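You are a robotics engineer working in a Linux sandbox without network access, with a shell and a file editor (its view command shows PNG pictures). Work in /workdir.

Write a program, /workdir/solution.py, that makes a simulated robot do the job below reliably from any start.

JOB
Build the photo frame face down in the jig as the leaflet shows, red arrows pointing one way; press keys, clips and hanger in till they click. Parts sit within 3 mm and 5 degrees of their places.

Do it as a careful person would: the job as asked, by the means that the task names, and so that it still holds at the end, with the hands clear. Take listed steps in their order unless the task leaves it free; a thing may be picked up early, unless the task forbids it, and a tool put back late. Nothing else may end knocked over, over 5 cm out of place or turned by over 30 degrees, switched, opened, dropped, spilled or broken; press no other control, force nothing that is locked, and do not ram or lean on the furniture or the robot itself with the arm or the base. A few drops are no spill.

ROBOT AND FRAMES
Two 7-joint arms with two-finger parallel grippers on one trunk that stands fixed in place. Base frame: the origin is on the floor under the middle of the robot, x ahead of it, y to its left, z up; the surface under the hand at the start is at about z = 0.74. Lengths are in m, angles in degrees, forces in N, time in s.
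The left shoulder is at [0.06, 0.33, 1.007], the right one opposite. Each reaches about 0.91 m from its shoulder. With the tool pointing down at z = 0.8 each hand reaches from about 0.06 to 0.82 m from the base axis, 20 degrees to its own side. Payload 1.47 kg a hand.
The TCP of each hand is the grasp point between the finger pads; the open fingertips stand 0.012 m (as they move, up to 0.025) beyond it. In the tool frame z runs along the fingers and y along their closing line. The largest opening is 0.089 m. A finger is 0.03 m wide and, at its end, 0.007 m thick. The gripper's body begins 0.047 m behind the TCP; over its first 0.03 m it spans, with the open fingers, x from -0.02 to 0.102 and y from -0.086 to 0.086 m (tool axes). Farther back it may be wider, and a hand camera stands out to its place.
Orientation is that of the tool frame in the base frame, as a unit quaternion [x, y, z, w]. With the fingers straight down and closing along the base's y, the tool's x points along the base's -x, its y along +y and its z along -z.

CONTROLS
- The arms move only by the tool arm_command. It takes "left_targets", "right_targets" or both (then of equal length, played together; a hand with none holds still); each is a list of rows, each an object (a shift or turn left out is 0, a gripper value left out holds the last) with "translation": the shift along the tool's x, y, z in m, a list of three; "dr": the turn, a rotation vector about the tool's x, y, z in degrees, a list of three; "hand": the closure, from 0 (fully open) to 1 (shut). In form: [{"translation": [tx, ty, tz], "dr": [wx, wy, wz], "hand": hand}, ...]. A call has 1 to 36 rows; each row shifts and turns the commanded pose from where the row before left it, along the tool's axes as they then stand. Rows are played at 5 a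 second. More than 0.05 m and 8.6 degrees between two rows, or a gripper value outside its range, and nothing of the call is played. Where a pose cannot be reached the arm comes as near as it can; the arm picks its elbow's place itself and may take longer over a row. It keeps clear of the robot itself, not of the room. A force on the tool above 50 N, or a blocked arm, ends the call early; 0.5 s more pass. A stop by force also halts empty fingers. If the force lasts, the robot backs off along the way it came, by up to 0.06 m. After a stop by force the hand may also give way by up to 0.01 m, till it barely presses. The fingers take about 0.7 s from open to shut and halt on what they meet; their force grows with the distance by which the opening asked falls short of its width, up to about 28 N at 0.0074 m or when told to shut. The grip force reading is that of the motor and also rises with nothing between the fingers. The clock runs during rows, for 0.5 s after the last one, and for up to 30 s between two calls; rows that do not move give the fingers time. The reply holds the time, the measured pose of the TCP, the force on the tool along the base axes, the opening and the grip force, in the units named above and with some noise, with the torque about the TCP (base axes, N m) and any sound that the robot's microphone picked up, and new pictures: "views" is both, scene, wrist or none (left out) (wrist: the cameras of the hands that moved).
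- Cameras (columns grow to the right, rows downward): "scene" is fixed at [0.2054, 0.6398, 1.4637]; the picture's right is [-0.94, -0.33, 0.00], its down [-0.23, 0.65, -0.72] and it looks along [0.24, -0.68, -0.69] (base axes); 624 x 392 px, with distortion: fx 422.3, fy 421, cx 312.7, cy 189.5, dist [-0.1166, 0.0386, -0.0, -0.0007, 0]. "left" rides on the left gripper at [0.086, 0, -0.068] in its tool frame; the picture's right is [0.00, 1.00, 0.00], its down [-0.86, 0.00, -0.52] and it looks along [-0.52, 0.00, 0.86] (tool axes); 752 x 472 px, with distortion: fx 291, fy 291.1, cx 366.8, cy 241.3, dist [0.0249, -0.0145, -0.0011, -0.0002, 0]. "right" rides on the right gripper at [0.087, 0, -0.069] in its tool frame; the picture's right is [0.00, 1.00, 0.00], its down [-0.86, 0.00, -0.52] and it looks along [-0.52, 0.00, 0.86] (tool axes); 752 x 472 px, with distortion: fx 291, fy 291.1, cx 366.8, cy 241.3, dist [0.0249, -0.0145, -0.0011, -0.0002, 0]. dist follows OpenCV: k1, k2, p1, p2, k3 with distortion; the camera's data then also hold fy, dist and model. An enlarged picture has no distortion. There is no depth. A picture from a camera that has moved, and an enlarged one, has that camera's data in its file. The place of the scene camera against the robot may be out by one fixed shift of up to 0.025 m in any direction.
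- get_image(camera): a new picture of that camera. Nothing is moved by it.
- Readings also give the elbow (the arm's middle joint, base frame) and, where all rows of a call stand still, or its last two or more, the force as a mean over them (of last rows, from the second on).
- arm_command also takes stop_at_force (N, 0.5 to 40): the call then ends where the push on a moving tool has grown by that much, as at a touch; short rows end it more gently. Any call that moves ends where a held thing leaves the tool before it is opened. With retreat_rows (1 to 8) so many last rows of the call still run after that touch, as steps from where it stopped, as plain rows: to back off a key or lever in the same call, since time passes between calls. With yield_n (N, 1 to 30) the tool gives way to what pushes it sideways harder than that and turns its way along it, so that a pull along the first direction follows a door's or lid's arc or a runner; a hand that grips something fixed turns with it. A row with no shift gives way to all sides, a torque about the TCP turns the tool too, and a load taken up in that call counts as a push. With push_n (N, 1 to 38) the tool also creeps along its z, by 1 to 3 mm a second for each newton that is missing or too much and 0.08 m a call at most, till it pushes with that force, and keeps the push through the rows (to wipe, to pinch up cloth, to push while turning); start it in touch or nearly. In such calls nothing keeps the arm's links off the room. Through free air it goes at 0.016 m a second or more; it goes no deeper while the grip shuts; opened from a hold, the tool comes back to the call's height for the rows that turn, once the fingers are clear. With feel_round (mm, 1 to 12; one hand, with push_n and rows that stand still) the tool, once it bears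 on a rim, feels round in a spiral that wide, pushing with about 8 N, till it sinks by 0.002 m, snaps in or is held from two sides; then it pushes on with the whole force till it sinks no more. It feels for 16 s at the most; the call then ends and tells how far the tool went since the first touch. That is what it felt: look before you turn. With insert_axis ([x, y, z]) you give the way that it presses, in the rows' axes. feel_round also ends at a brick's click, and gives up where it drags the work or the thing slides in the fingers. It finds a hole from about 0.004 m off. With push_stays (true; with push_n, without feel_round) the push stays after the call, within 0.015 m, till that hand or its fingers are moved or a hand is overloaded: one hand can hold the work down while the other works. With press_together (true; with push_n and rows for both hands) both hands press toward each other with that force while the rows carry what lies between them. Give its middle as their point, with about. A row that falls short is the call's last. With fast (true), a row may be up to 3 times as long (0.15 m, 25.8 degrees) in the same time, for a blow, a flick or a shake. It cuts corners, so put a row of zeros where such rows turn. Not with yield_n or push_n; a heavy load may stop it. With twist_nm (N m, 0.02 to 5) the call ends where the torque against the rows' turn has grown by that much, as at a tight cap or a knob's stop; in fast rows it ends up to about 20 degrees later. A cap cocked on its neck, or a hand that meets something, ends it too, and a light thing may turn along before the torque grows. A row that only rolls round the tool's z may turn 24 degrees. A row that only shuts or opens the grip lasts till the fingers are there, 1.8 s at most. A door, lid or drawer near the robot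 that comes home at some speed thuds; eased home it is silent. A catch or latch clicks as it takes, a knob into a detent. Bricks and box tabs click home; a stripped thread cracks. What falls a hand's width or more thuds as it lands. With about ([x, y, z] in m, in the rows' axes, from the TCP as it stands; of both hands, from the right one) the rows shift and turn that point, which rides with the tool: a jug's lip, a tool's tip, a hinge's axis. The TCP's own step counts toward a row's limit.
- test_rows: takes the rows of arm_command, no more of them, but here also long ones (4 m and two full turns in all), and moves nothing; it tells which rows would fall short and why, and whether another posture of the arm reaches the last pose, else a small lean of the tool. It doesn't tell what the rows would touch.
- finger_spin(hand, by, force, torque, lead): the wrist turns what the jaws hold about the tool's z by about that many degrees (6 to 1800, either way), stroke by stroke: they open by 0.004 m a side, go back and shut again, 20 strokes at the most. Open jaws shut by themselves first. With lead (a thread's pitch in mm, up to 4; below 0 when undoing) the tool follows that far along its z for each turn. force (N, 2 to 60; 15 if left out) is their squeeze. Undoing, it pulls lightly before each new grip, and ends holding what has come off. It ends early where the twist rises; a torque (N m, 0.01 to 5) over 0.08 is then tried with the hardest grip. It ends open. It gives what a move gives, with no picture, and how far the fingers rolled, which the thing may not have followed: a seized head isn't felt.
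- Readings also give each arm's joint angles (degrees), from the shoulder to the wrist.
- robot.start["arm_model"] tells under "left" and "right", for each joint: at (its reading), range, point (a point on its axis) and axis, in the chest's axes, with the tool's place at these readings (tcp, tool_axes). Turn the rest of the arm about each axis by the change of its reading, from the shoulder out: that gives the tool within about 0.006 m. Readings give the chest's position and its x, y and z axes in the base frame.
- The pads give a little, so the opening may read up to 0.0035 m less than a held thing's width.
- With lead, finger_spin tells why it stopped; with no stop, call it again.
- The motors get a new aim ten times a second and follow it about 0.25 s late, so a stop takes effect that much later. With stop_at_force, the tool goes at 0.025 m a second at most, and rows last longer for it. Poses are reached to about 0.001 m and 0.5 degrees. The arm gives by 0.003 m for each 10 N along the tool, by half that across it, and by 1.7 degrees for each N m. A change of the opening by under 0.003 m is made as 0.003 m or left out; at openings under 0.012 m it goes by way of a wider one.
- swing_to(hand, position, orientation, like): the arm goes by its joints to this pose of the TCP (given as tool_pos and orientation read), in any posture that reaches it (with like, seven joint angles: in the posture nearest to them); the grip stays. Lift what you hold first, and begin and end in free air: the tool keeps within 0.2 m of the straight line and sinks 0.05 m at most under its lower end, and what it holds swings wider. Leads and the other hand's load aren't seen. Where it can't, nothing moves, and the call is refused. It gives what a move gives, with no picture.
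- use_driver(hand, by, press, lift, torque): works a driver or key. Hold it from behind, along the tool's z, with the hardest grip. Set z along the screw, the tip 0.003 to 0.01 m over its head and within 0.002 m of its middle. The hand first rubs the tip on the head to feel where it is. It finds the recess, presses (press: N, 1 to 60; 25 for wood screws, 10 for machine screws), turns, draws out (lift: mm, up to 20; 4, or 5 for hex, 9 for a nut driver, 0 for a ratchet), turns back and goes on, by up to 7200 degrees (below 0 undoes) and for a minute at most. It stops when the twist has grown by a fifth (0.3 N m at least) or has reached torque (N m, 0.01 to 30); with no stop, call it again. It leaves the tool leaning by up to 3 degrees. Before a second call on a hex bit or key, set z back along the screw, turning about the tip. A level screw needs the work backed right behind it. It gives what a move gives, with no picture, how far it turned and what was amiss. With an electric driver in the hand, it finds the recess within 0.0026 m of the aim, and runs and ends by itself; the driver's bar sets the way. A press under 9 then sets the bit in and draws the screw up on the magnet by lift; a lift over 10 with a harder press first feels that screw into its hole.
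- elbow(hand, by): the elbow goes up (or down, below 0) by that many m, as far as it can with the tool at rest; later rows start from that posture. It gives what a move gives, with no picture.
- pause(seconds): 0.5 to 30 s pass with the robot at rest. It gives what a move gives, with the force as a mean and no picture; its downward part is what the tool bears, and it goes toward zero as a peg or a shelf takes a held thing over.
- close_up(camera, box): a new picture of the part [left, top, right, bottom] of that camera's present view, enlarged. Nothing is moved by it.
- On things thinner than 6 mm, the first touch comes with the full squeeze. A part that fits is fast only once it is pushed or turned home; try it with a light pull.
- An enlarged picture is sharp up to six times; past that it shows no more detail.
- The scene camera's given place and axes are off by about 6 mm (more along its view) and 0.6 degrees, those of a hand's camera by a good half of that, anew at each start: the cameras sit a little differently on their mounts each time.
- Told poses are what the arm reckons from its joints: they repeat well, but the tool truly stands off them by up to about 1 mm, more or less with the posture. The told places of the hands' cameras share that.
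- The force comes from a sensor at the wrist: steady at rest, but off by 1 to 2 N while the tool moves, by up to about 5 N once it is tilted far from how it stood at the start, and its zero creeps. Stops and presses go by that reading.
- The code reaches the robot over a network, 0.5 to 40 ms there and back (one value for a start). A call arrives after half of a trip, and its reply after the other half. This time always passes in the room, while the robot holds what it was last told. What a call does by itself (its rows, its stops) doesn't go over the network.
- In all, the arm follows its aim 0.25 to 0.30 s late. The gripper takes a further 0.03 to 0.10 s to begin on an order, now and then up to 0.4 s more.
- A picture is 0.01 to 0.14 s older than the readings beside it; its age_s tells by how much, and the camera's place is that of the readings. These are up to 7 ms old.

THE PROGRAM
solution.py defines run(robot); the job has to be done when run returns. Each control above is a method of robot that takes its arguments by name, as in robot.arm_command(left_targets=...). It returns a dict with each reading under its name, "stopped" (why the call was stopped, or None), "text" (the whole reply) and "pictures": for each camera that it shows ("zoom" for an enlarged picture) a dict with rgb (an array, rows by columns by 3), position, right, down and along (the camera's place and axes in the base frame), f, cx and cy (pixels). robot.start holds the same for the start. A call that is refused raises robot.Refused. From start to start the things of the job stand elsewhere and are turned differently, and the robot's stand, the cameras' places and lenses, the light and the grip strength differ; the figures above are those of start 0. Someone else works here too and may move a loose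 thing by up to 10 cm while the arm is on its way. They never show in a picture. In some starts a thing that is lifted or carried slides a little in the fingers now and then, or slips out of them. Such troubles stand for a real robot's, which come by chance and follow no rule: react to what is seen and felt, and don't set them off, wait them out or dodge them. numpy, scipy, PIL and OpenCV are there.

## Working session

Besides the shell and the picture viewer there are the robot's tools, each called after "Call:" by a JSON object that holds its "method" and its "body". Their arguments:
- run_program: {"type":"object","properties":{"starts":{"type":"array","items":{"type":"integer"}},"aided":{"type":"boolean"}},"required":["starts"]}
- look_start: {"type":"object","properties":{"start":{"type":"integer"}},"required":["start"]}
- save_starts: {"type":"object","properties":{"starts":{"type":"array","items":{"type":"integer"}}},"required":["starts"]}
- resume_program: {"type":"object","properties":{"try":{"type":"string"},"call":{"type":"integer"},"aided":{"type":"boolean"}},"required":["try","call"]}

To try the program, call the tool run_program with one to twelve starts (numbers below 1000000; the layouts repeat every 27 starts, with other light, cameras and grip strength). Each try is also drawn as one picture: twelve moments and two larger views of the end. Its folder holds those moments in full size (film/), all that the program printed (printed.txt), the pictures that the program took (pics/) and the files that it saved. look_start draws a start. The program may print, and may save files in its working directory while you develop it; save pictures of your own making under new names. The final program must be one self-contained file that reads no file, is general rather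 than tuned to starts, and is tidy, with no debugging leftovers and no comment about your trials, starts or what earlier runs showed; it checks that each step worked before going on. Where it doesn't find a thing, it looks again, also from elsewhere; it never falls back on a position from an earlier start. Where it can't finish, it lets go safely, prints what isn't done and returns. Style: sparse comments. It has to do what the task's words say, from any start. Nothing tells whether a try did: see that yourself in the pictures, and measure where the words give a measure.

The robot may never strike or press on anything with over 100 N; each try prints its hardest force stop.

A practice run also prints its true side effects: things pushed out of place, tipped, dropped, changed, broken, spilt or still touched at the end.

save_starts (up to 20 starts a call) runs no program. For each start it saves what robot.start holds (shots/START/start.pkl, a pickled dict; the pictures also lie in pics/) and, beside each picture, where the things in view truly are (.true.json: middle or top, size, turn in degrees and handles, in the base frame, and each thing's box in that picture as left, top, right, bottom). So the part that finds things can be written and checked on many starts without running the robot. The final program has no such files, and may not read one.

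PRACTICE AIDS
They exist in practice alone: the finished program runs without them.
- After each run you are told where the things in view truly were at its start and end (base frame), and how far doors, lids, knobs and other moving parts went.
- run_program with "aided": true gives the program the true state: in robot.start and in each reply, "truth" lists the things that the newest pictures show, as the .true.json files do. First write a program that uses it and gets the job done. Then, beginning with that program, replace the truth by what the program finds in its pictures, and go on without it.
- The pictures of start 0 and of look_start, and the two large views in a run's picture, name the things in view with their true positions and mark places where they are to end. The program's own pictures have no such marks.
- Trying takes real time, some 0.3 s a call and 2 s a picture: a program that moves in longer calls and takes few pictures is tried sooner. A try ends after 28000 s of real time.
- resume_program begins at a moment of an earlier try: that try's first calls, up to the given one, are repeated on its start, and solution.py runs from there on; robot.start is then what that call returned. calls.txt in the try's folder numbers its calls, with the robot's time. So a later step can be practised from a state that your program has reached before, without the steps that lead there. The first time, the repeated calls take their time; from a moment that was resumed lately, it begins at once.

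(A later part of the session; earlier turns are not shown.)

```bash
cd /workdir && sed -n 1,300p src/i_build.py
```

```text
# ---------------------------------------------------------------- building the frame

ENTRY = {KEY: 0.012, CLIP: 0.007, HANGER: 0.003}
SUNK = {KEY: 0.0035, CLIP: 0.0038, HANGER: 0.00085}
PINCH_DEPTH = 0.011
RIM = 0.03


def on_edge(P, side, lean, gap):
    """The tool's pose, its camera toward the heading side, with the fingertips' lower edge at the point P."""
    return pose(downward(side) @ turn(EY, lean), P) @ pose(None, [HALF_FINGER * np.sign(lean), 0, -fingertip(gap)])


class Pinch:
    """Fingers pitched down over and under a sheet's edge, which lies toward -inward in the sheet's frame."""

    def __init__(self, kind, inward, along, pitch, flip):
        self.inward, self.pitch, self.flip, self.thickness = inward, pitch, flip, kind.size[2]
        self.hinge = np.cross(EZ, inward)
        self.length, self.width = abs(inward @ kind.size), abs(self.hinge @ kind.size)
        self.far = inward * self.length / 2
        self.edge = self.hinge * along - self.far
        a = np.radians(pitch)
        self.opening = 0.002 + (self.thickness + 0.002 + PINCH_DEPTH * np.sin(a)) / np.cos(a)
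        self.open = self.tool(pitch, self.opening, 0.002)
        self.shut = self.tool(0, self.thickness, 0)

    def tool(self, pitch, gap, play):
        R = turn(self.hinge, pitch)
        ahead, up = R @ self.inward, R @ EZ
        place = self.edge + up * (gap / 2 - play) - ahead * (fingertip(gap) - PINCH_DEPTH)
        return pose(axes(self.flip * up, ahead), place)

    def propped(self, S, pitch):
        """The sheet at S, with the held edge raised about the far one."""
        return S @ shifted(turned(np.eye(4), turn(self.hinge, pitch), self.far), -self.inward * 0.002)

    def entering(self, S, rim, sense):
        """The propped sheet's way into the rebate: it starts turned, so that its corners clear the sides."""
        end, inward = self.propped(S, self.pitch), S[:3, :3] @ self.inward
        pivot = apply(end, self.far) - inward * (rim - S[2, 3]) / 2 / np.tan(np.radians(self.pitch))
        return [shifted(turned(end, expm(EZ * a), pivot), -inward * (self.width / 2 * abs(np.sin(a)) + 0.003))
                for a in np.linspace(sense * np.arccos(1 - 0.0065 / self.width), 0, 12)] + [end]

    def lowering(self, S, G, rim):
        """Tool poses and openings that let the held edge down on the lower pad, till that is just over rim."""
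        a, start = np.radians(self.pitch), self.propped(S, self.pitch)
        edge, along = apply(inv(G), self.edge), self.hinge @ G[:3, :3]
        depth = fingertip(self.thickness) - edge[2] + edge[0] * along[2] / along[0]
        last = np.degrees(np.arcsin((rim + 0.001 - S[2, 3] + depth * np.sin(a) + 0.007 * np.cos(a)) / self.length))
        poses, gaps = [], []
        for pitch in np.linspace(self.pitch, last, 24):
            bend = np.radians(self.pitch - pitch)
            gaps.append(depth * np.tan(bend) + self.thickness / np.cos(bend) + 0.004)
            way = apply(self.propped(S, pitch), self.edge) - apply(start, self.edge)
            way += start[:3, 2] * (gaps[-1] - self.thickness) / 2
            poses.append(backed(shifted(start @ G, way), fingertip(gaps[-1]) - fingertip(self.thickness)))
        return poses, gaps


class Builder(Hands):
    """pending, once a part has been let go at its place, is what is left to do to get it home."""

    def __init__(self, robot):
        super().__init__(robot)
        self.stocked, self.unpressed, self.pending = False, {}, None
        self.troubles = (Failed, robot.Refused, ValueError, cv2.error)

    def jig_in(self, views, marks, J, P):
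        """The jig's pose, about J, as the marks round the point P show it in the views; and their support."""
        about, model = pose(J[:3, :3], P), Wire(marks.segments - apply(inv(J), P))
        sigma = (1, 1, 0.9, 0.05, 0.05, 0.8 if marks is BACK_MARKS else 0.3)
        fits = [refit(model, views, T, sigma, P, widest=1.4) for T in around(about, 0.0016)]
        seen, score = max(fits, key=lambda f: f[1] - 10 * norm(f[0][:3, 3] - P))
        return seen @ inv(about) @ J, score

    def sight_jig(self, arm, T, P, gap=None, marks=FRAME_EDGES, height=0.03, span=0.06):
        """Hover over the pose T and give the jig's pose as seen round the point P, both in the jig's frame."""
        T, P = self.J @ T, apply(self.J, [*P[:2], RIM])
        views = self.two_views(arm, arm.aloft(T, EZ, gap or arm.gap, height), [T], gap, P, span)
        for view in views:
            view.blockers = view.blockers.only("own", "held", *self.placed(RAILS if marks is JIG_EDGES else [CLIP]))
        J, score = self.jig_in(views, marks, self.J, P)
        if arm.held is not None:
            self.look_in_hand(arm)
        if score < 0.5:
            self.located = False
            raise Failed("the work in the jig does not look as it should")
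        return J

    def sight_place(self, arm, place, *how):
        """The tool's pose that puts the held part in its place, as this hand's camera sees both."""
        J = self.sight_jig(arm, place @ inv(arm.in_hand), place[:3, 3], None, *how)
        return J @ place @ inv(arm.in_hand)

    # ---- rails

    def put_rail(self, arm, place):
        """Come down a little outside the mitres of the neighbours, then between the jig's corners."""
        T = self.sight_place(arm, place, JIG_EDGES, 0.04, 0.4)
        outward = (self.J @ place)[:3, 1]
        above = shifted(T, EZ * 0.024 + outward * 0.002)
        arm.follow([above], step=0.012)
        arm.settle(above)
        for way in (-EZ * 0.011, -EZ * 0.002 - outward * 0.0021, -EZ * 0.016):
            if arm.touch(way, 5):
                break
        for radius in (0.0012, 0.0018, 0.0024):
            if 0.002 < arm.T[2, 3] - T[2, 3] < 0.022:
                arm.ease()
                arm.wiggle(radius)
                arm.touch(raised(T, -0.005)[:3, 3] - arm.aim[:3, 3], 6)
        arm.ease()
        arm.check_hold()
        seated = arm.T[2, 3] - T[2, 3] < 0.0025
        if seated:
            self.pending = lambda: True
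            self.let_go(arm)
        else:
            arm.withdraw(EZ * 0.02)
        self.rise(arm)
        return seated

    # ---- keys, clips and hanger

    def dab(self, arm, T, depth):
        """Come down on the pose T till something is met, at most depth under it; gives the sideways drift."""
        above = raised(T, 0.003)
        arm.follow([raised(arm.aim, max(above[2, 3] - arm.aim[2, 3], 0)), above], step=0.01)
        arm.settle(above, 0.0003)
        start = arm.T
        arm.touch(-EZ * (0.003 + depth), 4, 0.0007)
        arm.check_hold()
        return (arm.T - start)[:2, 3]

    def peck(self, arm, T, entry):
        """Set the part down again and again, each time where its hole most likely is; tells whether it went in."""
        spots = np.array(list(itertools.product(np.arange(-15, 16) * 0.0002, repeat=2)))
        sight = (T @ arm.in_hand - arm.T @ arm.true_mount)[:3, 3]
        mouth, centre, drift, misses = raised(T, entry), np.zeros(2), np.zeros(2), np.zeros((0, 3))

        def caught(at_spots):
            return np.exp(-(cdist(spots, at_spots) / 0.0009) ** 4)

        def sunk():
            return mouth[2, 3] - arm.T[2, 3] > SUNK[arm.held]
        if arm.held is HANGER:
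            drift = self.dab(arm, shifted(mouth, -self.J[:3, 0] * 0.005), 0.005) / 2
            mouth[2, 3] = arm.T[2, 3]
        for _ in range(8):
            odds = (1 + (norm(spots) / 0.001) ** 2) ** -2 * np.prod(1 - 0.8 * caught(misses[:, :2] - centre), 1)
            spot = centre + spots[np.argmax(odds @ caught(spots))]
            drift = (drift + self.dab(arm, shifted(mouth, [*spot - drift, 0]), entry + 0.005)) / 2
            misses = np.vstack([misses, (arm.T - mouth)[:3, 3]])
            if not sunk():
                arm.wiggle(0.0014, 1.5)
                arm.touch(-EZ * (entry + 0.005), 4, 0.0007)
            if sunk():
                return True
            # The hole lies where the camera's line of sight meets the height that was felt.
            centre = sight[:2] / sight[2] * (misses[:, 2].max() + 0.0003)
        return False

    def put_small(self, arm, place):
        kind, clicks = arm.held, arm.clicks
        T = self.sight_place(arm, place, BACK_MARKS if kind is HANGER else FRAME_EDGES, ENTRY[kind] + 0.02)
        if self.peck(arm, T, ENTRY[kind]):
            if kind is KEY:
                arm.push(8, 4)
                arm.push(1, 5)
                self.pending = functools.partial(self.feel_key, place, clicks)
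            elif arm.push_home(clicks):
                self.pending = lambda: True
        if self.pending:
            self.let_go(arm)
        else:
            arm.withdraw(EZ * 0.016)
        self.rise(arm)
        return bool(self.pending)

    def touch_poses(self, points, gap=0.0, sides=None):
        """An arm, and its poses, all turned alike, that set its fingertips on the points (in the jig's frame)."""
        for lean, arm in itertools.product((0, 8, 16, 24), self.arms_for(apply(self.J, points[0]))):
            places = apply(self.jig_by[arm], points)
            outward = heading(places[0] - arm.shoulder)
            for side in sorted(sides or [outward], key=lambda a: abs(wrap(a - outward))):
                poses = [on_edge(P, side, lean, gap) for P in places]
                if arm.posture_for([raised(T, dz) for T in poses for dz in (0.04, -0.01)]) is not None:
                    self.use(arm)
                    return arm, poses
        raise NoWay("no arm reaches a place on the frame")

    def feel_down(self, arm, T, gap=0.0):
        arm.travel(arm.aloft(T, EZ, gap), [T], gap)
        arm.follow([raised(T, 0.012)], gap, still=2)
        arm.settle(raised(T, 0.012), 0.0007)
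        arm.touch(-EZ * 0.025, 2, 0.0008)

    def feel_heights(self, points, gap=0.0, sides=None):
        """How much higher than expected the work stands at each further point, measured from the first."""
        arm, poses = self.touch_poses(points, gap, sides)
        heights = []
        for T in poses:
            self.feel_down(arm, T, gap)
            arm.push(3, 4)
            heights.append(arm.T[2, 3] - T[2, 3])
            arm.withdraw(EZ * 0.012)
            self.rise(arm)
        return np.array(heights[1:]) - heights[0]

    def feel_key(self, place, clicks):
        """A key's ends look alike. The right way up it rests on its catch; the wrong way up it sinks flush."""
        top = np.array([*place[:2, 3], RIM])
        proud, = self.feel_heights([top - EX * 0.034 * np.sign(top[0]), top])
        if self.active.clicks > clicks:
            return True
        if proud < 0.0005:
            return self.draw_key(place)
        self.unpressed[name_of(place)] = place
        return True

    def press_key(self, place):
        clicks = self.active.clicks
        arm, (T,) = self.touch_poses([[*place[:2, 3], RIM]])
        for _ in range(2):
            if arm.clicks == clicks:
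                self.feel_down(arm, T)
                if arm.push_home(clicks):
                    del self.unpressed[name_of(place)]
                arm.withdraw(EZ * 0.016)
                self.rise(arm)
        if arm.clicks == clicks:
            del self.unpressed[name_of(place)], self.home[name_of(place)]
            self.pending = functools.partial(self.draw_key, place)
            raise Failed("the key does not click")

    def draw_key(self, place):
        """One hand raises the short rail and the key on it; the other takes the key by the half that stands out."""
        drawer = self.arms[int(place[1, 3] < 0)]
        holder, out, lift = drawer.other, place[:3, 0] * np.sign(place[1, 0]) * drawer.side, 0.008
        middle = np.array([place[0, 3], 0.02 * holder.side, RIM - 0.0068])
        hold = on_edge(middle, 90 * holder.side, -32, 0.03)
        for lean in (-0.1, -4, -8):
            draw = on_edge(np.array([*place[:2, 3], RIM + 0.0012]) + out * 0.033, heading(out), lean, KEY.size[1])
            if drawer.posture_for([self.J @ draw, raised(self.J @ draw, 0.04)]) is not None:
                break
        lift -= 0.00025 * lean
        self.use(holder)
        self.close_in(holder, self.sight_jig(holder, hold, middle, 0.036, span=0.12) @ hold)
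        self.shut_on(holder, SHORT_RAIL, 0.03)
        self.J, down = self.jig_by[drawer], holder.aim
        J = self.sight_jig(drawer, draw, place[:3, 3], 0.016)
        try:
            holder.touch(EZ * lift, 12, 0.0005)
            self.close_in(drawer, J @ draw)
            for _ in range(2):
                drawer.set_gap(0, 4)
                if drawer.gap < 0.005:
                    drawer.set_gap(0.016)
                    holder.touch(EZ * 0.004, 12, 0.0005)
            self.last_seen, self.pending = apply(J, place[:3, 3]), None
            self.shut_on(drawer, KEY, KEY.size[1])
            self.pending = functools.partial(self.draw_key, place)
        finally:
            holder.touch(raised(down, -0.003)[:3, 3] - holder.aim[:3, 3], 10, 0.0005)
        drawer.held, drawer.in_hand = KEY, inv(draw) @ raised(place, lift)
        drawer.follow([raised(drawer.aim, 0.007)], step=0.001)
        drawer.check_hold()
        self.pending = None
        self.rise(drawer)
        holder.ease()
        self.let_go(holder)
        self.rise(holder)
        self.set_down(drawer)
        part = self.inspect_small(self.last_seen, KEY.shade)
        if part is not None and not part.tumbled:
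            part.T = min(part.poses, key=lambda T: T[2, 2])
            part.twins = [twin for twin in KEY.twins if twin[2, 2] > 0]
        raise Failed("the key was the wrong way up")

    # ---- glass, photo and back

    def plan_pinch(self, part, place):
        """The arm, the pinch, the place (for the glass maybe turned round) and the tool's way with the sheet."""
        kind, others, options = part.kind, self.room.without(part), []
        for inward, flip, along in itertools.product((EX, -EX, EY, -EY), (1, -1), (0, 0.018, -0.018)):
            for pitch in (40, 48, 56, 62):
                pinch = Pinch(kind, inward, along, pitch, flip)
                T = part.T @ pinch.open
                room = min(hand_room(others, backed(T, d), pinch.opening) for d in (0, 0.01, 0.02))
                for arm, twin in itertools.product(self.arms, kind.twins) if room > 0.0012 else ():
                    averted = max(0, arm.side * (twin[:3, :3] @ inward)[1])
                    cost = arm.reluctance(T) + 0.03 * pitch + 10 * abs(along) + 0.6 * averted - 200 * min(room, 0.003)
                    options.append((cost, arm, pinch, place @ twin))
                if room > 0.003:
                    break
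        best = (np.inf,)
        for cost, arm, pinch, goal in sorted(options, key=lambda option: option[0]):
            T = part.T @ pinch.open
            lowering, gaps = pinch.lowering(self.J @ goal, pinch.shut, self.J[2, 3] + RIM)
```

```bash
cd /workdir && sed -n 300,600p src/i_build.py
```

```text
            lowering, gaps = pinch.lowering(self.J @ goal, pinch.shut, self.J[2, 3] + RIM)
            if cost > best[0] or hand_room(others, lowering[-1], gaps[-1]) < 0:
                continue
            try:
                there = [arm.aloft(T, -T[:3, 2], pinch.opening, 0.05), T, raised(T, pinch.length)]
            except NoWay:
                continue
            here = [raised(lowering[0], 0.04), lowering[0], lowering[-1]]
            postures = [arm.posture_for(there), arm.posture_for(here[::-1])]
            if all(q is not None and arm.links_clear(q) for q in postures):
                way = there + sweep(there[-1], here[0])[1:-1] + here
                in_one = arm.posture_for(way) is not None
                cost += sum(map(arm.strain, postures)) + (0 if in_one else 0.7)
                best = min(best, (cost, arm, pinch, goal, way if in_one else there), key=lambda option: option[0])
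        if len(best) == 1:
            raise Failed(f"no way to take the {kind.name}")
        return best[1:]

    def take_sheet(self, arm, part, pinch, way):
        kind = part.kind
        self.use(arm)
        self.forget(part)
        views = self.two_views(arm, way[0], way[1:], pinch.opening, apply(part.T, pinch.edge), 0.25)
        seen, score = refit(kind.model, views, part.T, (1.5, 1.5, 0.7, 0.3, 0.3, 0.6), part.centre)
        if score < 0.6:
            raise Failed(f"the {kind.name} is not where it was")
        self.close_in(arm, seen @ pinch.open)
        arm.set_gap(0, 4)
        arm.held, arm.in_hand = kind, inv(pinch.shut)
        arm.check_hold()
        arm.follow([arm.aloft(arm.aim, EZ, pinch.thickness)], step=0.006)
        arm.check_hold()

    def watch_sheet(self, arm):
        """Let the other hand's camera measure how the held sheet hangs; gives the jig's pose to go with that."""
        kind, watcher = arm.held, arm.other
        J = self.jig_by[watcher]
        expected = J @ inv(self.J) @ arm.T @ arm.in_hand
        views = self.close_views(expected[:3, 3] - EZ * 0.03, 0.27, 0.32, 2, watcher, expected[:3, 2])
        self.park(watcher)
        arm.check_hold()
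        if not views:
            return self.J

        def fits(starts):
            return [refit(kind.model, views, T, (4, 4, 1.5, 1, 1, 4), T[:3, 3], T, 5) for T in starts]
        found = fits(turned(expected, turn(expected[:3, 2], swing), arm.T[:3, 3]) for swing in (0, 8, -8))
        if max(score for _, score in found) < 0.8:
            facing = copy.copy(views[0])
            facing.C = inv(expected) @ facing.C
            found += fits(expected @ T for T in flat_search(facing, 0, kind.rim, range(-45, 46, 3), None, 2, 0.003))
        seen, score = best_of(found)
        if score < 0.6:
            return self.J
        arm.in_hand = inv(arm.T) @ self.J @ inv(J) @ seen
        for view in views:
            view.blockers = view.blockers.only("own", "hand", "links").put("sheet", seen, kind.boxes)
        frame, score = self.jig_in(views, FRAME_EDGES, J, apply(J, EZ * RIM))
        return self.J @ inv(J) @ frame if score > 0.6 else self.J

    def carry_sheet(self, arm, pinch, S, rim):
        hover = arm.aloft(pinch.propped(S, pinch.pitch) @ inv(arm.in_hand), EZ, arm.gap)
        arm.travel(hover, pinch.lowering(S, pinch.shut, rim)[0][::23], step=0.025)
        arm.rest()
        arm.check_hold()

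    def lay_down(self, arm, pinch, S, rim):
        """Set the far edge down, straighten it, let the held edge down, and draw the lower finger from under it."""
        G = inv(arm.in_hand)
        for sense in (1, -1, 0):
            way = [T @ G for T in pinch.entering(S, rim, sense)]
            hover = raised(way[0], arm.aim[2, 3] - way[0][2, 3])
            q = arm.rehearse(arm.q, [arm.aim, hover], arm.gap, -0.01)
            if q is not None and arm.rehearse(q, [hover] + way[::4]) is not None:
                break
        arm.follow([hover, raised(way[0], 0.012)], step=0.012, degrees=3)
        arm.settle(raised(way[0], 0.012))
        arm.touch(-EZ * 0.014, 1.5, 0.0006)
        arm.check_hold()
        floor = max(arm.T[2, 3] - way[0][2, 3], 0)
        arm.play([raised(T, floor + (rim - S[2, 3]) / 5) for T in way[:1] * 2 + way + way[-1:]])
        arm.held = None
        arm.play(*pinch.lowering(raised(S, floor), G, rim))
        arm.follow([shifted(arm.aim, -S[:3, :3] @ pinch.inward * 0.015)], step=0.001)
        arm.follow([backed(raised(arm.aim, 0.02), 0.02)])
        self.rise(arm)

    def put_sheet(self, part, place):
        arm, pinch, place, way = self.plan_pinch(part, place)
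        self.take_sheet(arm, part, pinch, way)
        rim = self.J[2, 3] + RIM
        try:
            self.carry_sheet(arm, pinch, self.J @ place, rim)
            S = self.watch_sheet(arm) @ place
        except NoWay:
            self.carry_sheet(arm, pinch, part.T, part.T[2, 3])
            self.lay_down(arm, pinch, part.T, part.T[2, 3])
            raise
        self.last_seen = S[:3, 3]
        self.lay_down(arm, pinch, S, rim)
        self.pending = functools.partial(self.seat_sheet, place[2, 3] + part.kind.size[2])

    def seat_sheet(self, top):
        """Feel whether the sheet lies flat in the rebate, its top at that height; if not, sweep it off the rails."""
        side = self.arms_for(self.J[:3, 3])[0].side
        points = np.array([[0, 0.088, RIM], [0.025, 0.026, top], [-0.025, -0.026, top]]) * [1, side, 1]
        for attempt in range(3):
            for _, rail in RAIL_PLACES if attempt else ():
                self.sweep_rail(rail)
            proud = self.feel_heights(points, 0.06, (90, -90))
            if proud.max() < 0.0013:
                return proud.min() > -0.0013
        return False

    def sweep_rail(self, rail):
        """Draw the spread fingertips inward just above a rail, as far as the rebate."""
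        outward = heading((self.J @ rail)[:, 1])
        arm, (T,) = self.touch_poses([apply(rail, [0, 0.016, 0.02])], 0.06, (outward, outward - 180))
        self.feel_down(arm, T, 0.06)
        tips = apply(inv(self.J @ rail) @ arm.T, [[x, 0, fingertip(arm.gap)] for x in (HALF_FINGER, -HALF_FINGER)])
        arm.settle(raised(arm.T, 0.0009), 0.0003)
        arm.touch(-(self.J @ rail)[:3, 1] * (tips[:, 1].min() + 0.0125), 3, 0.0008)
        self.rise(arm)

    # ---- the leaflet's steps

    def fit_part(self, part, place):
        """One attempt to bring the part to its place."""
        kind = part.kind
        if kind in SHEETS:
            return self.put_sheet(part, place)
        arm = self.take(part, place)
        put = self.put_rail if kind in RAILS else self.put_small
        if arm is not None:
            self.last_seen = apply(self.J @ place, kind.middle)
            if not any(put(arm, place) for _ in range(2)):
                self.located = False
                raise Failed(f"the {kind.name} does not go in")

    def recover(self):
        """Get both hands empty and into free air."""
        for arm in sorted(self.arms, key=lambda a: a.held is not None):
            if arm.held is not None and arm.gap < 0.0009:
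                x, y, _ = apply(arm.T @ arm.in_hand, arm.held.middle)
                self.last_seen, arm.held = self.landing(np.array([[x, y, self.J[2, 3] + z] for z in FALL])), None
            if self.air.distance(apply(arm.T, arm.outline(arm.gap))).min() < 0.005:
                if arm.held is None:
                    self.let_go(arm)
                self.rise(arm)
            if arm.held is not None:
                self.set_down(arm)

    def take_stock(self):
        """Find the parts that the hands will first have to work among."""
        for kind, count in ((LONG_RAIL, 2), (SHORT_RAIL, 2), (GLASS, 1), (PHOTO, 1), (BACK, 1), (KEY, 4)):
            self.find(kind, count)
        self.stocked = True

    def find(self, kind, count):
        """The loose parts of a kind; looks first where one was last seen, else where the board holds them."""
        near, self.last_seen, before = self.last_seen, None, list(self.loose)
        parts = self.room.only(*self.loose, *self.home)
        if kind in SMALL and near is not None and parts.distance(near[None])[0] > 0.003:
            self.inspect_small(near, kind.shade)
        if kind in RAILS and near is not None:
            self.inspect_fallen(near, kind)
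        if kind in SHEETS and not self.known(kind):
            self.inspect_flat(apply(self.J @ RESTS[kind], kind.middle), (kind,), self.J @ RESTS[kind])
        self.gather(kind, count, apply(self.J, STORES[kind]) if near is None else near)
        for part in self.known(kind):
            part.tumbled |= part.centre[2] < self.J[2, 3] or (near is not None and part not in before)
        return self.known(kind)

    def fill(self, place, kind, count):
        """Fit one of the count parts of the kind that should be loose. A key lost at its slot may lie in it."""
        P = (self.J @ place)[:3, 3]
        lost_there = self.last_seen is not None and norm(self.last_seen - P) < 0.03
        parts = self.find(kind, count)
        if kind is KEY and lost_there and len(parts) < count:
            self.pending = functools.partial(self.feel_key, place, self.active.clicks)
        elif parts:
            part = min(parts, key=lambda p: (p.tries, p.tumbled, norm(p.centre - P)))
            part.tries += 1
            self.fit_part(part, place)
        else:
            raise Hopeless(f"no {kind.name} is to be seen")

    def misplaced(self, items):
        """Those of the parts that a look at the frame does not find in their places."""
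        P = apply(self.J, EZ * RIM)
        views = self.close_views(P, 0.21, 0.3, 2)
        if not views:
            raise Failed("the frame cannot be looked at")
        J, _ = self.jig_in(views, JIG_EDGES, self.J, P)
        wrong = []
        for name, (kind, place) in items.items():
            S = J @ place
            seen, score = refit(kind.model, views, S, (2, 2, 1, 1, 1, 3), S[:3, 3], S)
            if score < 0.6 or norm(seen[:3, 3] - S[:3, 3]) > 0.003 or angle(seen, S) > 5:
                wrong.append(name)
        return wrong

    def check_rails(self):
        """Strike off the rails that do not lie in their places; tells whether all do."""
        wrong = self.misplaced(self.home) if self.home else []
        for name in wrong:
            self.last_seen = (self.J @ self.home.pop(name)[1])[:3, 3]
            self.room.drop(name)
        return not wrong

    def advance(self, items):
        """Do the next thing for one step of the leaflet; tells whether the step is done."""
        self.recover()
        if not self.located:
            self.locate()
            if items is STEPS[0]:
                self.check_rails()
        if not self.stocked:
            self.take_stock()
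        missing = [name for name in items if name not in self.home]
        if not missing:
            for place in reversed(list(self.unpressed.values())):
                self.press_key(place)
            return items is not STEPS[0] or self.check_rails()
        kind, place = items[missing[0]]
        if self.pending is None:
            self.fill(place, kind, sum(items[name][0] is kind for name in missing))
        if self.pending is not None:
            is_home, self.pending = self.pending(), None
            if not is_home:
                raise Failed(f"the {kind.name} is not home")
            self.home[missing[0]], self.last_seen = (kind, place), None
            self.room.put(missing[0], self.J @ place, kind.boxes)
        return False

    def step(self, items):
        """Advance till the step is done, or a dozen attempts in a row have brought no part home."""
        attempts, most = 0, len(self.home)
        while attempts < 12:
            try:
                if self.advance(items):
                    return
            except self.troubles as trouble:
                print(f"Looking again: {trouble}.")
            attempts, most = (0, len(self.home)) if len(self.home) > most else (attempts + 1, most)
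        raise Hopeless("too many attempts failed")

    def build(self):
        for items in STEPS:
            self.step(items)
        for name in self.misplaced({name: self.home[name] for name in self.placed((*RAILS, CLIP, HANGER))}):
            del self.home[name]

    def stand_clear(self):
        for action in (self.recover, *[functools.partial(self.park, arm) for arm in self.arms]):
            try:
                action()
            except self.troubles as trouble:
                print(f"While standing clear: {trouble}.")


def numbered(places):
    return {kind.name + (f" {i + 1}" if len(places) > 1 else ""): (kind, T) for i, (kind, T) in enumerate(places)}


STEPS = [numbered(places)
         for places in (RAIL_PLACES, KEY_PLACES, *[[p] for p in SHEET_PLACES], CLIP_PLACES, HANGER_PLACES)]


def name_of(place):
    return next(name for items in STEPS for name, (_, T) in items.items() if T is place)


def run(robot):
    builder = Builder(robot)
    try:
        builder.build()
    except (*builder.troubles, Hopeless) as trouble:
        print(f"Stopped: {trouble}.")
    builder.stand_clear()
    missing = [name for items in STEPS for name in items if name not in builder.home or name in builder.unpressed]
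    print("Not done: " + ", ".join(missing) + "." if missing else "The frame is built.")
```

```bash
cd /workdir; ls runs | tail -20; ls runs/032_start208; cat dev/tap.py | head -80; cat dev/ctx.sh
```

```text
030_start170
030_start173
030_start178
030_start182
030_start185
030_start188
031_start185
032_start192
032_start194
032_start198
032_start201
032_start202
032_start203
032_start204
032_start205
032_start207
032_start208
032_start210
032_start212
033_start203
calls.txt
d.pkl
f.pkl
film
film.png
log.txt
pics
printed.txt
solution.py
import pickle,time,traceback,builtins
np.set_printoptions(precision=2,suppress=True,linewidth=200)
LOG=open('log.txt','w');DATA=[];TRUE={};FITS=[];B=[None];CAP=[3800];DEPTH=[0];T0=time.time()
def log(*a): print(' '*DEPTH[0]+' '.join(map(str,a)),file=LOG,flush=True)
def print(*a,**k):
    builtins.print(*a,**k)
    if 'file' not in k: log('!!!',*a)
NAMES={'key':'bow tie key','clip':'back clip','hanger':'toothed brass hanger','long rail':'long frame rail','short rail':'short frame rail','glass':'small glass pane','photo':'mounted photo','back':'photo back'}
class Tap:
    n=0;pics=0;t=0;push=None
    def __init__(s,r): s.r=r
    def __getattr__(s,k):
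        f=getattr(s.r,k)
        if k in('start','Refused'): return f
        def g(**a):
            if Tap.t>CAP[0]: raise RuntimeError('practice time cap')
            o=f(**a);Tap.n+=1;Tap.t=o.get('time',Tap.t)
            if k in('get_image','close_up'): Tap.pics+=1;TRUE[Tap.pics-1]=o.get('truth')
            t=[l for l in o['text'].split('\n') if not any(l.startswith(k) for k in('left_','right_','chest','time','left joints','right joints','stops so far'))]
            h='left' if 'left_targets' in a or a.get('hand')=='left' else 'right'
            if Tap.push is not None: Tap.push.append(o[h+'_wrist_force'])
            x={q:a[q] for q in('stop_at_force','push_n','feel_round') if q in a}
            if k=='swing_to' or (x or t) and k=='arm_command' or k=='pause' and any('heard' in l for l in t):
                log('#',Tap.n,h[0],k if k!='arm_command' else '',list(x.values()),np.array(o[h+'_tool_pos'])*1000,o[h+'_wrist_force'],o[h+'_finger_gap'],'|'.join(t).split('; the commanded')[0][:230])
            return o
        return g
_vo=Arm.view_of
def view_of(self,pic):
    v=_vo(self,pic);v.index=Tap.pics-1;v.arm=self.name;v.call=Tap.n
    DATA.append(dict(index=v.index,arm=self.name,call=Tap.n,C=v.C,tool=v.tool,gap=self.gap,other=(self.other.T,self.other.gap),room={str(k):b for k,b in self.room.named.items()},pic={k:pic.get(k) for k in('f','fy','cx','cy','dist') if pic.get(k) is not None}))
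    return v
Arm.view_of=view_of
def rel(P): return (apply(inv(B[0].J),P)*1000).round() if B[0] and B[0].J is not None else P
def terr(kind,T):
    l=[t for t in TRUE.get(Tap.pics-1) or [] if t['name']==NAMES[kind.name]]
    if not l: return ''
    t=min(l,key=lambda t:norm(apply(T,kind.middle)-t['centre']))
    return f"err {((apply(T,kind.middle)-t['centre'])*1000).round(1)} tilt {np.degrees(np.arccos(np.clip(T[2,2],-1,1))):.0f}/{t['tilt']} yaw {heading(T[:,0]):.0f}/{t['yaw']}"
def show(x):
    if isinstance(x,(Arm,Kind)): return x.name
    if isinstance(x,Part): return f"<{x.kind.name} {rel(x.centre)} up {x.T[2,:3]} {terr(x.kind,x.T)}>"
    if isinstance(x,Grasp): return f"<G {x.arm.name} w{x.width*1000:.1f} {x.worth:.2f} z{x.G[:3,2]} in{inv(x.G)[:3,3]*1000}>"
    if isinstance(x,Pinch): return f"<pinch {x.inward} {x.pitch} {x.flip} {x.edge*1000}>"
    if isinstance(x,View): return f"v{x.index}"
    if isinstance(x,np.ndarray): return str(rel(x)) if x.shape==(3,) else f"T{(x[:3,3]*1000).round()}" if x.shape==(4,4) else ''
    if isinstance(x,dict): return str(len(x))
    if isinstance(x,(list,tuple)): return '['+' '.join(map(show,x))+']'
    return f'{x:.4g}' if isinstance(x,float) else str(x)
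def trace(cls,*names):
    for name in names:
        def w(self,*a,_f=getattr(cls,name),_n=name,**k):
            log(f'> {_n} #{Tap.n}',*map(show,a));DEPTH[0]+=1;t=time.process_time()
            try: r=_f(self,*a,**k)
            finally: DEPTH[0]-=1
            if r is not None or time.process_time()-t>3: log(f'< {_n}',show(r),f'{time.process_time()-t:.1f}s')
            return r
        setattr(cls,name,w)
_refit=refit
def refit(model,views,T,sigma,P,frame=None,*a,**k):
    S,sc=_refit(model,views,T,sigma,P,frame,*a,**k);kind=next((k for k in RAILS+SHEETS+SMALL if k.model is model or getattr(model,"pieces",0) is k.solid.pieces or isinstance(model,Solid) and np.array_equal(model.points,k.solid.points)),None);F=np.eye(3) if frame is None else frame[:3,:3]
    FITS.append((kind.name if kind else model.segments,[v.index for v in views],[{str(k):b for k,b in v.blockers.named.items()} for v in views],T,S,sc))
    if len(FITS)<2 or FITS[-2][1]!=FITS[-1][1] or sc>.6: log(f'fit{len(FITS)-1}',kind.name if kind else 'marks',show(views),f'{sc:.2f}',(apply(S@inv(T),P)-P)@F*1000,np.degrees(logm(S@inv(T)))@F,terr(kind,S) if kind else '')
    return S,sc
trace(Builder,*[n for n in 'locate inspect_small inspect_flat inspect_fallen gather pick hand_over set_down direct_grasp handover_grasps put_rail put_small press_key draw_key plan_pinch take_sheet put_sheet lay_down seat_sheet sweep_rail misplaced'.split() if hasattr(Builder,n)])
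trace(Arm,'calibrate')
_wg=Arm.wiggle
def wiggle(self,*a):
    p=self.T[:3,3];_wg(self,*a);log('wiggle',(self.T[:3,3]-p)*1000,self.force)
Arm.wiggle=wiggle
_ph=Arm.push_home
def push_home(self,*a):
    Tap.push=[];p=self.T[:3,3];r=_ph(self,*a);l=max(Tap.push,key=lambda f:f[2],default=None);Tap.push=None;log('push',r,l,(self.T[:3,3]-p)*1000,self.force);return r
Arm.push_home=push_home
_shut=Builder.shut_on
def shut_on(self,arm,*a):
    try: _shut(self,arm,*a)
    finally: log('shut',arm.gap,arm.force)
Builder.shut_on=shut_on
_peck=Builder.peck
def peck(self,arm,T,entry):
# usage: ctx.sh RUN PATTERN before after
grep -v 'direct_grasp\|handover_grasps\|swing_to\|\[4\] \|> gather\|< gather\|\[13\]\|\[22\]\|\[1\] \|> inspect_small' /workdir/runs/$1/log.txt | awk '/fit[0-9]* marks/{if(m++)next} !/fit[0-9]* marks/{m=0} {print}' | grep -B$3 -A$4 "!!!.*$2" | sed 's/stopped in row \([0-9]*\) (.* hand): the force on the tool changed by as much as was asked/STOP\1/; s/  */ /g; s/\[ /[/g' | cut -c1-200
```

```bash
cd /workdir && grep -n "^ *109[0-9]\|^ *110[0-5]\|^ *108[0-9]" runs/032_start208/log.txt | cut -c1-260 | head -50; cat runs/032_start208/printed.txt | tail -20
```

```text
Looking again: the key was the wrong way up.
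Looking again: the clip slipped out.
Looking again: the fingers did not close on the clip.
The frame is built.
calls 1366 pics 195 t 2500 cpu 156 real 3382
```

```bash
cd /workdir && bash dev/ctx.sh 032_start208 'clip slipped' 22 40
```

```text
 # 1056 r [3.5] [606.4 0.2 866.4] [-0.1, 0.5, 0.4] 0.01 
 shut 0.0048 [0.2 0.7 0.6]
> put_small #1063 right T[0. 61. 30.]
 fit187 marks [v150 v151] 1.00 [-0.22 0.79 -0.5 ] [0.02 0.01 -0.22] 
 fit194 clip [v152] 0.79 [0.63 0.02 0.07] [0.01 0.64 -0.01] 
 pecks clip right 1 [0.6 -0.1 1.3]
 # 1080 r [30] [644.6 71.5 806.5] [1.3, 0.7, 29.1] 0.0053 heard: snap
 push True [1.3, 0.7, 29.1] [-0.8 -0.7 -2.1] [2.6 0.7 0.4]
< put_small True 0.5s
> pick #1084 <clip [-132. -342. 5.] up [-0.96 -0.08 -0.28] > <G right w26.8 0.91 z[0.8 0.17 0.57] in[9.9 -5.89 23.2 ]>
 fit195 clip [v153 v154] 0.83 [0.36 0.87 1. ] [-0.17 -0.94 0.4 ] 
 fit196 clip [v153 v154] 0.84 [0.33 0.8 0.9 ] [-0.12 -0.88 0.35] 
 fit197 clip [v153 v154] 0.84 [-0.95 0.8 0.91] [-0.11 -0.88 0.36] 
 fit198 clip [v153 v154] 0.84 [-0.28 -0.28 0.96] [-0.13 -0.91 0.37] 
 fit199 clip [v153 v154] 0.84 [0.99 -0.29 0.95] [-0.13 -0.9 0.37] 
 fit200 clip [v153 v154] 0.84 [1.58 0.77 0.85] [-0.31 -0.89 0.46] 
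 fit201 clip [v153 v154] 0.84 [0.89 1.82 0.76] [-0.2 -0.89 0.43] 
 fit202 clip [v153 v154] 0.84 [-0.34 1.86 0.84] [-0.06 -0.86 0.33] 
 # 1096 r [3.5] [515.1 -320.7 781.5] [0.3, 0.1, 0.1] 0.0319 
 shut 0.0112 [0.1 1.2 4.1]
 # 1098 r [15] [514.9 -318.3 786.5] [0.0, 0.0, 3.7] 0.0 stopped in row 6 (right hand): the force on the tool passed its limit at 51 N (the readings are from after the stop)
 # 1099 r [] [514.7 -317.1 806.5] [0.1, 0.0, -0.3] 0.0 stopped in row 3 (right hand): the held thing left the tool
!!! Looking again: the clip slipped out.
< inspect_small <clip [-128. -344. 4.] up [-0.96 -0.08 -0.28] > 1.5s
> pick #1114 <clip [-128. -344. 4.] up [-0.96 -0.08 -0.28] > <G right w3.4 0.13 z[0.97 0. -0.24] in[18.16 0. 19.79]>
 fit203 clip [v158 v159] 0.95 [-0.09 0.23 0.66] [0.26 -0.3 -0.03] 
 # 1124 r [3.5] [521.6 -318. 782.3] [0.1, 0.3, 0.4] 0.0089 
 shut 0.0032 [0.1 0.3 0.2]
 # 1128 r [15] [521.2 -317.2 790. ] [0.2, 0.6, -0.1] 0.0032 
> set_down #1129 right
 # 1135 r [2.5] [523.1 205.7 775. ] [0.1, 0.1, 0.4] 0.0032 STOP19
< inspect_small <clip [-132. 167. 5.] up [-0.96 -0.07 -0.28] > 1.5s
> pick #1149 <clip [-132. 167. 5.] up [-0.96 -0.07 -0.28] > <G left w26.2 0.72 z[0.96 0. 0.28] in[12.04 7.1 22.25]>
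 fit204 clip [v163 v164] 0.89 [0.1 0.53 -0.67] [0.9 -0.36 -0.02] 
 fit205 clip [v163 v164] 0.92 [0.08 0.47 -0.5 ] [0.66 -0.32 -0. ] 
 fit206 clip [v163 v164] 0.92 [-1.21 0.47 -0.51] [0.66 -0.33 -0. ] 
 fit207 clip [v163 v164] 0.91 [-0.57 -0.64 -0.54] [0.68 -0.33 -0.01] 
 fit208 clip [v163 v164] 0.92 [0.72 -0.64 -0.52] [0.66 -0.32 -0. ] 
 fit209 clip [v163 v164] 0.92 [1.36 0.47 -0.49] [0.67 -0.29 0.01] 
 fit210 clip [v163 v164] 0.81 [0.32 0.93 0.13] [0.29 0.01 0.01] 
 fit211 clip [v163 v164] 0.92 [-0.57 1.58 -0.48] [0.7 -0.28 0.01] 
 # 1162 l [3.5] [522.7 194.9 776.2] [-0.8, -0.6, 1.2] 0.0319 
 shut 0.0 [-1. -0.7 0.9]
!!! Looking again: the fingers did not close on the clip.
 < inspect_small <clip [-49. 132. 5.] up [-0.96 -0.09 -0.27] > 1.3s
> pick #1192 <clip [-49. 132. 5.] up [-0.96 -0.09 -0.27] > <G left w26.2 0.68 z[0.96 0. 0.27] in[12.04 7.1 22.26]>
 fit212 clip [v172 v173] 0.88 [0.11 0.36 -0.83] [0.67 -0.75 -0.07] 
 fit213 clip [v172 v173] 0.93 [0.07 0.3 -0.64] [0.49 -0.64 -0.03] 
 fit214 clip [v172 v173] 0.92 [-1.22 0.31 -0.66] [0.49 -0.64 -0.03] 
 fit215 clip [v172 v173] 0.92 [-0.57 -0.8 -0.67] [0.48 -0.64 -0.03] 
 fit216 clip [v172 v173] 0.92 [0.71 -0.81 -0.65] [0.5 -0.64 -0.03] 
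 fit217 clip [v172 v173] 0.75 [0.77 -0.25 0.42] [0.33 -0.7 -0.09] 
 fit218 clip [v172 v173] 0.74 [0.12 0.86 0.43] [0.32 -0.66 -0.1 ] 
 fit219 clip [v172 v173] 0.93 [-0.57 1.42 -0.63] [0.49 -0.64 -0.03] 
 # 1205 l [3.5] [608.9 155.9 776.1] [-1.3, -0.5, 1.6] 0.0316 
 shut 0.026 [-0.4 -1.4 3.8]
 # 1208 l [15] [608.4 157.2 784.4] [-1.4, -0.6, 1.2] 0.026 
> hand_over #1209 <G left w26.2 0.68 z[0.96 0. 0.27] in[12.04 7.1 22.26]> <G right w4.9 1.26 z[0. -0.34 -0.94] in[8.17 0. 30.46]> T[614. 24. 845.]
 fit220 clip [v174 v175] 0.90 [0.07 -0.34 0.1 ] [-1.58 -1.07 0.29] 
 # 1223 r [3.5] [605.5 1.5 865.8] [-0.2, 0.3, 0.2] 0.01 
 shut 0.0053 [-1. 0.8 0.3]
> put_small #1230 right T[86. -0. 30.]
 fit221 marks [v176 v177] 0.99 [-1.19 -0.4 -0.11] [0.01 -0.01 -0.21] 
```

```bash
cd /workdir && bash dev/ctx.sh 032_start212 'clip slipped' 18 12 | head -70; cat runs/032_start212/printed.txt
```

```text
 # 882 r [2] [422.1 -56. 798.9] [1.3, 0.3, 0.4] 0.0597 STOP18
 # 883 r [3] [422.2 -56. 798.8] [0.8, -0.2, 2.7] 0.0597 
 heights right [-0.41 -0.39] lean 0
< seat_sheet True 0.2s
> pick #885 <clip [-123. -292. 11.] up [-0.02 0.02 1. ] > <G right w4.9 1.89 z[0. 0. -1.] in[8. 0. 27.41]>
 fit130 clip [v143 v144] 0.79 [-2.61 -0.68 2.31] [-0.06 0.75 1.04] 
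 fit131 clip [v143 v144] 0.61 [0.24 -0. -0.34] [0.15 -0.49 -0.27] 
 fit132 clip [v143 v144] 0.64 [-0.97 -0.05 0.3 ] [-0.02 0.35 0.13] 
 fit133 clip [v143 v144] 0.63 [-0.33 -1.16 0.29] [0.02 0.37 0.1 ] 
 fit134 clip [v143 v144] 0.72 [-1.54 -1.48 1.18] [0.45 -0.28 -0.4 ] 
 fit135 clip [v143 v144] 0.72 [-0.92 -0.38 1.28] [0.24 -0.22 -0.38] 
 fit136 clip [v143 v144] 0.79 [-1.69 0.45 1.47] [-0.37 -0.17 1.2 ] 
 fit137 clip [v143 v144] 0.64 [-0.35 1.05 0.34] [-0.06 0.4 0.18] 
 # 894 r [3.5] [321.7 -375.1 788.7] [1.1, 0.1, -0.1] 0.0099 
 shut 0.0051 [2.1 2.3 -0.2]
 # 898 r [15] [320.6 -375. 786.7] [-3.0, 0.2, 1.5] 0.0048 STOP7
> put_small #899 right T[0. -61. 30.]
 # 900 r [] [372.5 -259.5 829.8] [1.4, 0.0, -0.3] 0.0 stopped in row 6 (right hand): the held thing left the tool
!!! Looking again: the clip slipped out.
 < inspect_small <clip [47. -130. 5.] up [-0.96 -0.09 -0.28] > 1.7s
 < inspect_small <clip [-107. -236. 15.] up [-0.01 0.05 1. ] > 1.8s
 < inspect_small None 9.4s
> pick #957 <clip [47. -130. 5.] up [-0.96 -0.09 -0.28] > <G right w3.4 0.51 z[0.96 0. 0.28] in[-18.12 0. 20.95]>
 fit138 clip [v161 v162] 0.82 [-0.76 0.01 0.34] [0.12 0.4 -0.26] 
 fit139 clip [v161 v162] 0.81 [-0.79 0. 0.32] [-0.2 0.26 -0.27] 
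 fit142 clip [v161 v162] 0.81 [-0.17 -1.11 0.29] [-0.21 0.27 -0.27] 
 fit143 clip [v161 v162] 0.81 [0.47 -0.01 0.27] [-0.17 0.29 -0.27] 
 fit144 clip [v161 v162] 0.81 [-0.15 1.11 0.29] [-0.2 0.26 -0.27] 
 fit145 clip [v161 v162] 0.81 [-1.41 1.12 0.34] [-0.21 0.25 -0.28] 
 # 969 r [3.5] [506.2 -203.3 785.1] [1.2, 0.0, 0.4] 0.0096 STOP7
!!! Looking again: the fingers met something on their way.
Looking again: the clip slipped out.
Looking again: the fingers met something on their way.
Looking again: the work in the jig does not look as it should.
Looking again: the clip is not where it was.
Looking again: the clip is not where it was.
Looking again: the clip is not where it was.
Looking again: the clip is not where it was.
Looking again: the hanger is not where it was.
The frame is built.
calls 1494 pics 259 t 2676 cpu 193 real 3420
```

```bash
cd /workdir && cat dev/dv.py | head -90; ls shots | head -40; ls runs/032_start212/pics | sed -n 280,292p
```

```text
import sys,pickle;sys.path.insert(0,'/workdir/dev')
from lib import *
from scipy.optimize import least_squares
np.set_printoptions(precision=2,suppress=True,linewidth=200)
def mk(d):
    v=View.__new__(View);v.blockers=None;v.__dict__.update(d);return v
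def load(run):
    J,D=pickle.load(open(f'/workdir/runs/{run}/d.pkl','rb'));return J,[mk(d) for d in D]
def grid(ims,cols=3,out='/tmp/m.png',scale=1):
    ims=[cv2.resize(i,None,fx=scale,fy=scale,interpolation=cv2.INTER_AREA) for i in ims]
    h=max(i.shape[0] for i in ims);w=max(i.shape[1] for i in ims)
    ims=[np.pad(i,((0,h-i.shape[0]),(0,w-i.shape[1]),(0,0))) for i in ims]
    while len(ims)%cols: ims.append(ims[0]*0)
    cv2.imwrite(out,np.vstack([np.hstack(ims[k:k+cols]) for k in range(0,len(ims),cols)])[...,::-1])
def draw(v,model=None,T=None,im=None,col=(255,0,0),gamma=1):
    im=((v.rgb/255.)**gamma*255).astype('u1') if im is None else im
    if model is not None:
        for u in visible_outline(model,v,T)[1]: cv2.circle(im,tuple((u*8).round().astype(int)),8,col,-1,cv2.LINE_AA,3)
    return im
def rect(v,O,a,b,ra,rb,ppm,tick=5,gamma=.8):
    A,B=np.meshgrid(np.arange(ra[0],ra[1],1/ppm),np.arange(rb[0],rb[1],1/ppm))
    im=sample(v.rgb,v.project(O+(A[...,None]*np.array(a)+B[...,None]*np.array(b))*MM));im=((im/255.)**gamma*255).astype('u1')
    o=im.copy()
    for t in range(int(np.ceil(ra[0]/tick))*tick,int(ra[1]),tick):
        x=int(round((t-ra[0])*ppm));cv2.line(o,(x,0),(x,2000),(0,255,255),1)
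    for t in range(int(np.ceil(rb[0]/tick))*tick,int(rb[1]),tick):
        x=int(round((t-rb[0])*ppm));cv2.line(o,(0,x),(2000,x),(0,255,255),1)
    im=cv2.addWeighted(im,.75,o,.25,0)
    for t in range(int(np.ceil(ra[0]/tick/2))*tick*2,int(ra[1]),tick*2): cv2.putText(im,str(t),(int((t-ra[0])*ppm)+1,11),0,.4,(255,0,0),1)
    for t in range(int(np.ceil(rb[0]/tick/2))*tick*2,int(rb[1]),tick*2): cv2.putText(im,str(t),(0,int((t-rb[0])*ppm)-1),0,.4,(255,0,0),1)
    return im
def se3(x): return pose(expm(np.radians(x[3:6])),np.array(x[:3])*MM)
def pfit(make,x0,views,solid,reaches=(25,15,8,5,3,2),shade=None,prior=.3):
    x0=np.array(x0,float);n0=len(x0);x=np.r_[x0,np.zeros(2*len(views))]
    for reach in reaches:
        G=make(x[:n0]);W=np.vstack(G) if solid else np.reshape(G,(-1,3));O=[]
        for k,v in enumerate(views):
            sh=v.C[:3,:2]@x[n0+2*k:n0+2*k+2]*MM;uv=v.project(W+sh)
            if solid:
                E=[];o=0;H=[]
                for P in G:
                    h=cv2.convexHull(uv[o:o+len(P)].astype('f4'),returnPoints=False)[:,0]+o;o+=len(P);E+=list(zip(h,np.roll(h,-1)));H.append(uv[h])
                E=np.array(E)
            else: E=np.arange(len(W)).reshape(-1,2)
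            l=norm(uv[E[:,1]]-uv[E[:,0]])+1e-9;e=np.cumsum(l);at=np.arange(2,e[-1],5);j=np.searchsorted(e,at);s=(1-(e[j]-at)/l[j])[:,None]
            a,b=E[j].T;d=unit(uv[b]-uv[a]);n=np.c_[d[:,1],-d[:,0]];u=v.project(W[a]+s*(W[b]-W[a])+sh);ok=v.shows(u)
            if solid:
                for h in H:
                    d=np.roll(h,-1,0)-h;N=np.c_[d[:,1],-d[:,0]];ok&=((u+1.5*n)@N.T-np.sum(h*N,1)).max(1)>0
            if not ok.any(): continue
            o,st=find_edges(v,u[ok],n[ok],reach,shade);O.append((k,v,a[ok],b[ok],s[ok],u[ok]+o[:,None]*n[ok],n[ok],st))
        def f(x):
            G=make(x[:n0]);W=np.vstack(G) if solid else np.reshape(G,(-1,3))
            return np.concatenate([np.sum((v.project(W[a]+s*(W[b]-W[a])+v.C[:3,:2]@x[n0+2*k:n0+2*k+2]*MM)-o)*n,1)*st for k,v,a,b,s,o,n,st in O]+[np.tile(x[n0:]*1.0,60),(x[:n0]-x0)*prior])
        r=least_squares(f,x,loss='cauchy',f_scale=max(reach/4,.6),max_nfev=15);x=r.x
    print('med',np.median(abs(r.fun)).round(2),'shifts',abs(x[n0:]).max().round(2));return x[:n0]
import glob
class Run:
    def __init__(s,name):
        s.dir=glob.glob(f'/workdir/runs/{name}')[-1];s.name=s.dir.split('/')[-1];s.extra,s.D,s.true=pickle.load(open(s.dir+'/d.pkl','rb'))
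        s.files=sorted((f for f in glob.glob(s.dir+'/pics/*.png') if '/000_' not in f),key=lambda f:int(f.split('/')[-1].split('_')[0]))
    def view(s,i):
        d=s.D[i];v=View(dict(d['pic'],rgb=cv2.imread(s.files[d['index']])[...,::-1]),d['C'],d['tool'],d['gap'])
        class A: pass
        a=A();a.room=Boxes();a.room.named=d['room'];a.gap=d['gap'];a.other=A();a.other.T,a.other.gap=d['other'];v.d=d;a.held=None
        a.blockers=lambda:a.room.without().put('hand',a.other.T,hand_blocks(a.other.gap))
        return Arm.hide_robot(a,v)
    def tagged(s,tag): return [i for i,d in enumerate(s.D) if d.get('tag')==tag]
def runs(pat): return [Run(f.split('/')[-1]) for f in sorted(glob.glob('/workdir/runs/'+pat))]
KINDS={k.name:k for k in RAILS+SHEETS+SMALL}
def getfit(r,n):
    if not hasattr(r,'F'): r.F=pickle.load(open(r.dir+'/f.pkl','rb'));r.byi={d['index']:i for i,d in enumerate(r.D)}
    m,vi,bl,T,S,sc=r.F[n];model=KINDS[m].model if isinstance(m,str) else Wire(m);vs=[r.view(r.byi[i]) for i in vi]
    for v,b in zip(vs,bl): v.blockers=Boxes();v.blockers.named=b
    return model,vs,T,S,sc
def showfit(r,n,gamma=.6):
    model,vs,T,S,sc=getfit(r,n);return [draw(v,model,S,draw(v,model,T,col=(0,255,255),gamma=gamma)) for v in vs]
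class FakeRobot:
    class Refused(Exception): pass
    def __init__(s,n=0): s.start=pickle.load(open(f'/workdir/shots/{n}/start.pkl','rb'))
def bench(n,J=None):
    b=Builder(FakeRobot(n))
    for a in b.arms:
        T=pose(downward(-a.side*60),[0.3,a.side*0.5,TABLE_TOP+.28]);a.q=a.postures(T)[0];a.T=a.aim=T
    if J is not None:
        b.J=J;b.jig_by={a:J for a in b.arms};b.fence(J@at(200,0,-7));b.use(b.arms[0]);b.located=True
    return b
def jig_of(n):
    from truth import truth
    g=[t for t in truth(n) if t['name']=='small glass pane'][0]['centre'];return pose(None,[g[0]-.085,g[1]+.215,.7485])
0
1
10
11
12
13
14
15
16
17
18
19
2
20
21
22
23
24
25
26
3
4
5
6
7
8
9
1556_zoom.png
1561_zoom.json
1561_zoom.png
157_zoom.json
157_zoom.png
162_zoom.json
162_zoom.png
165_zoom.json
165_zoom.png
168_zoom.json
168_zoom.png
175_zoom.json
175_zoom.png
```

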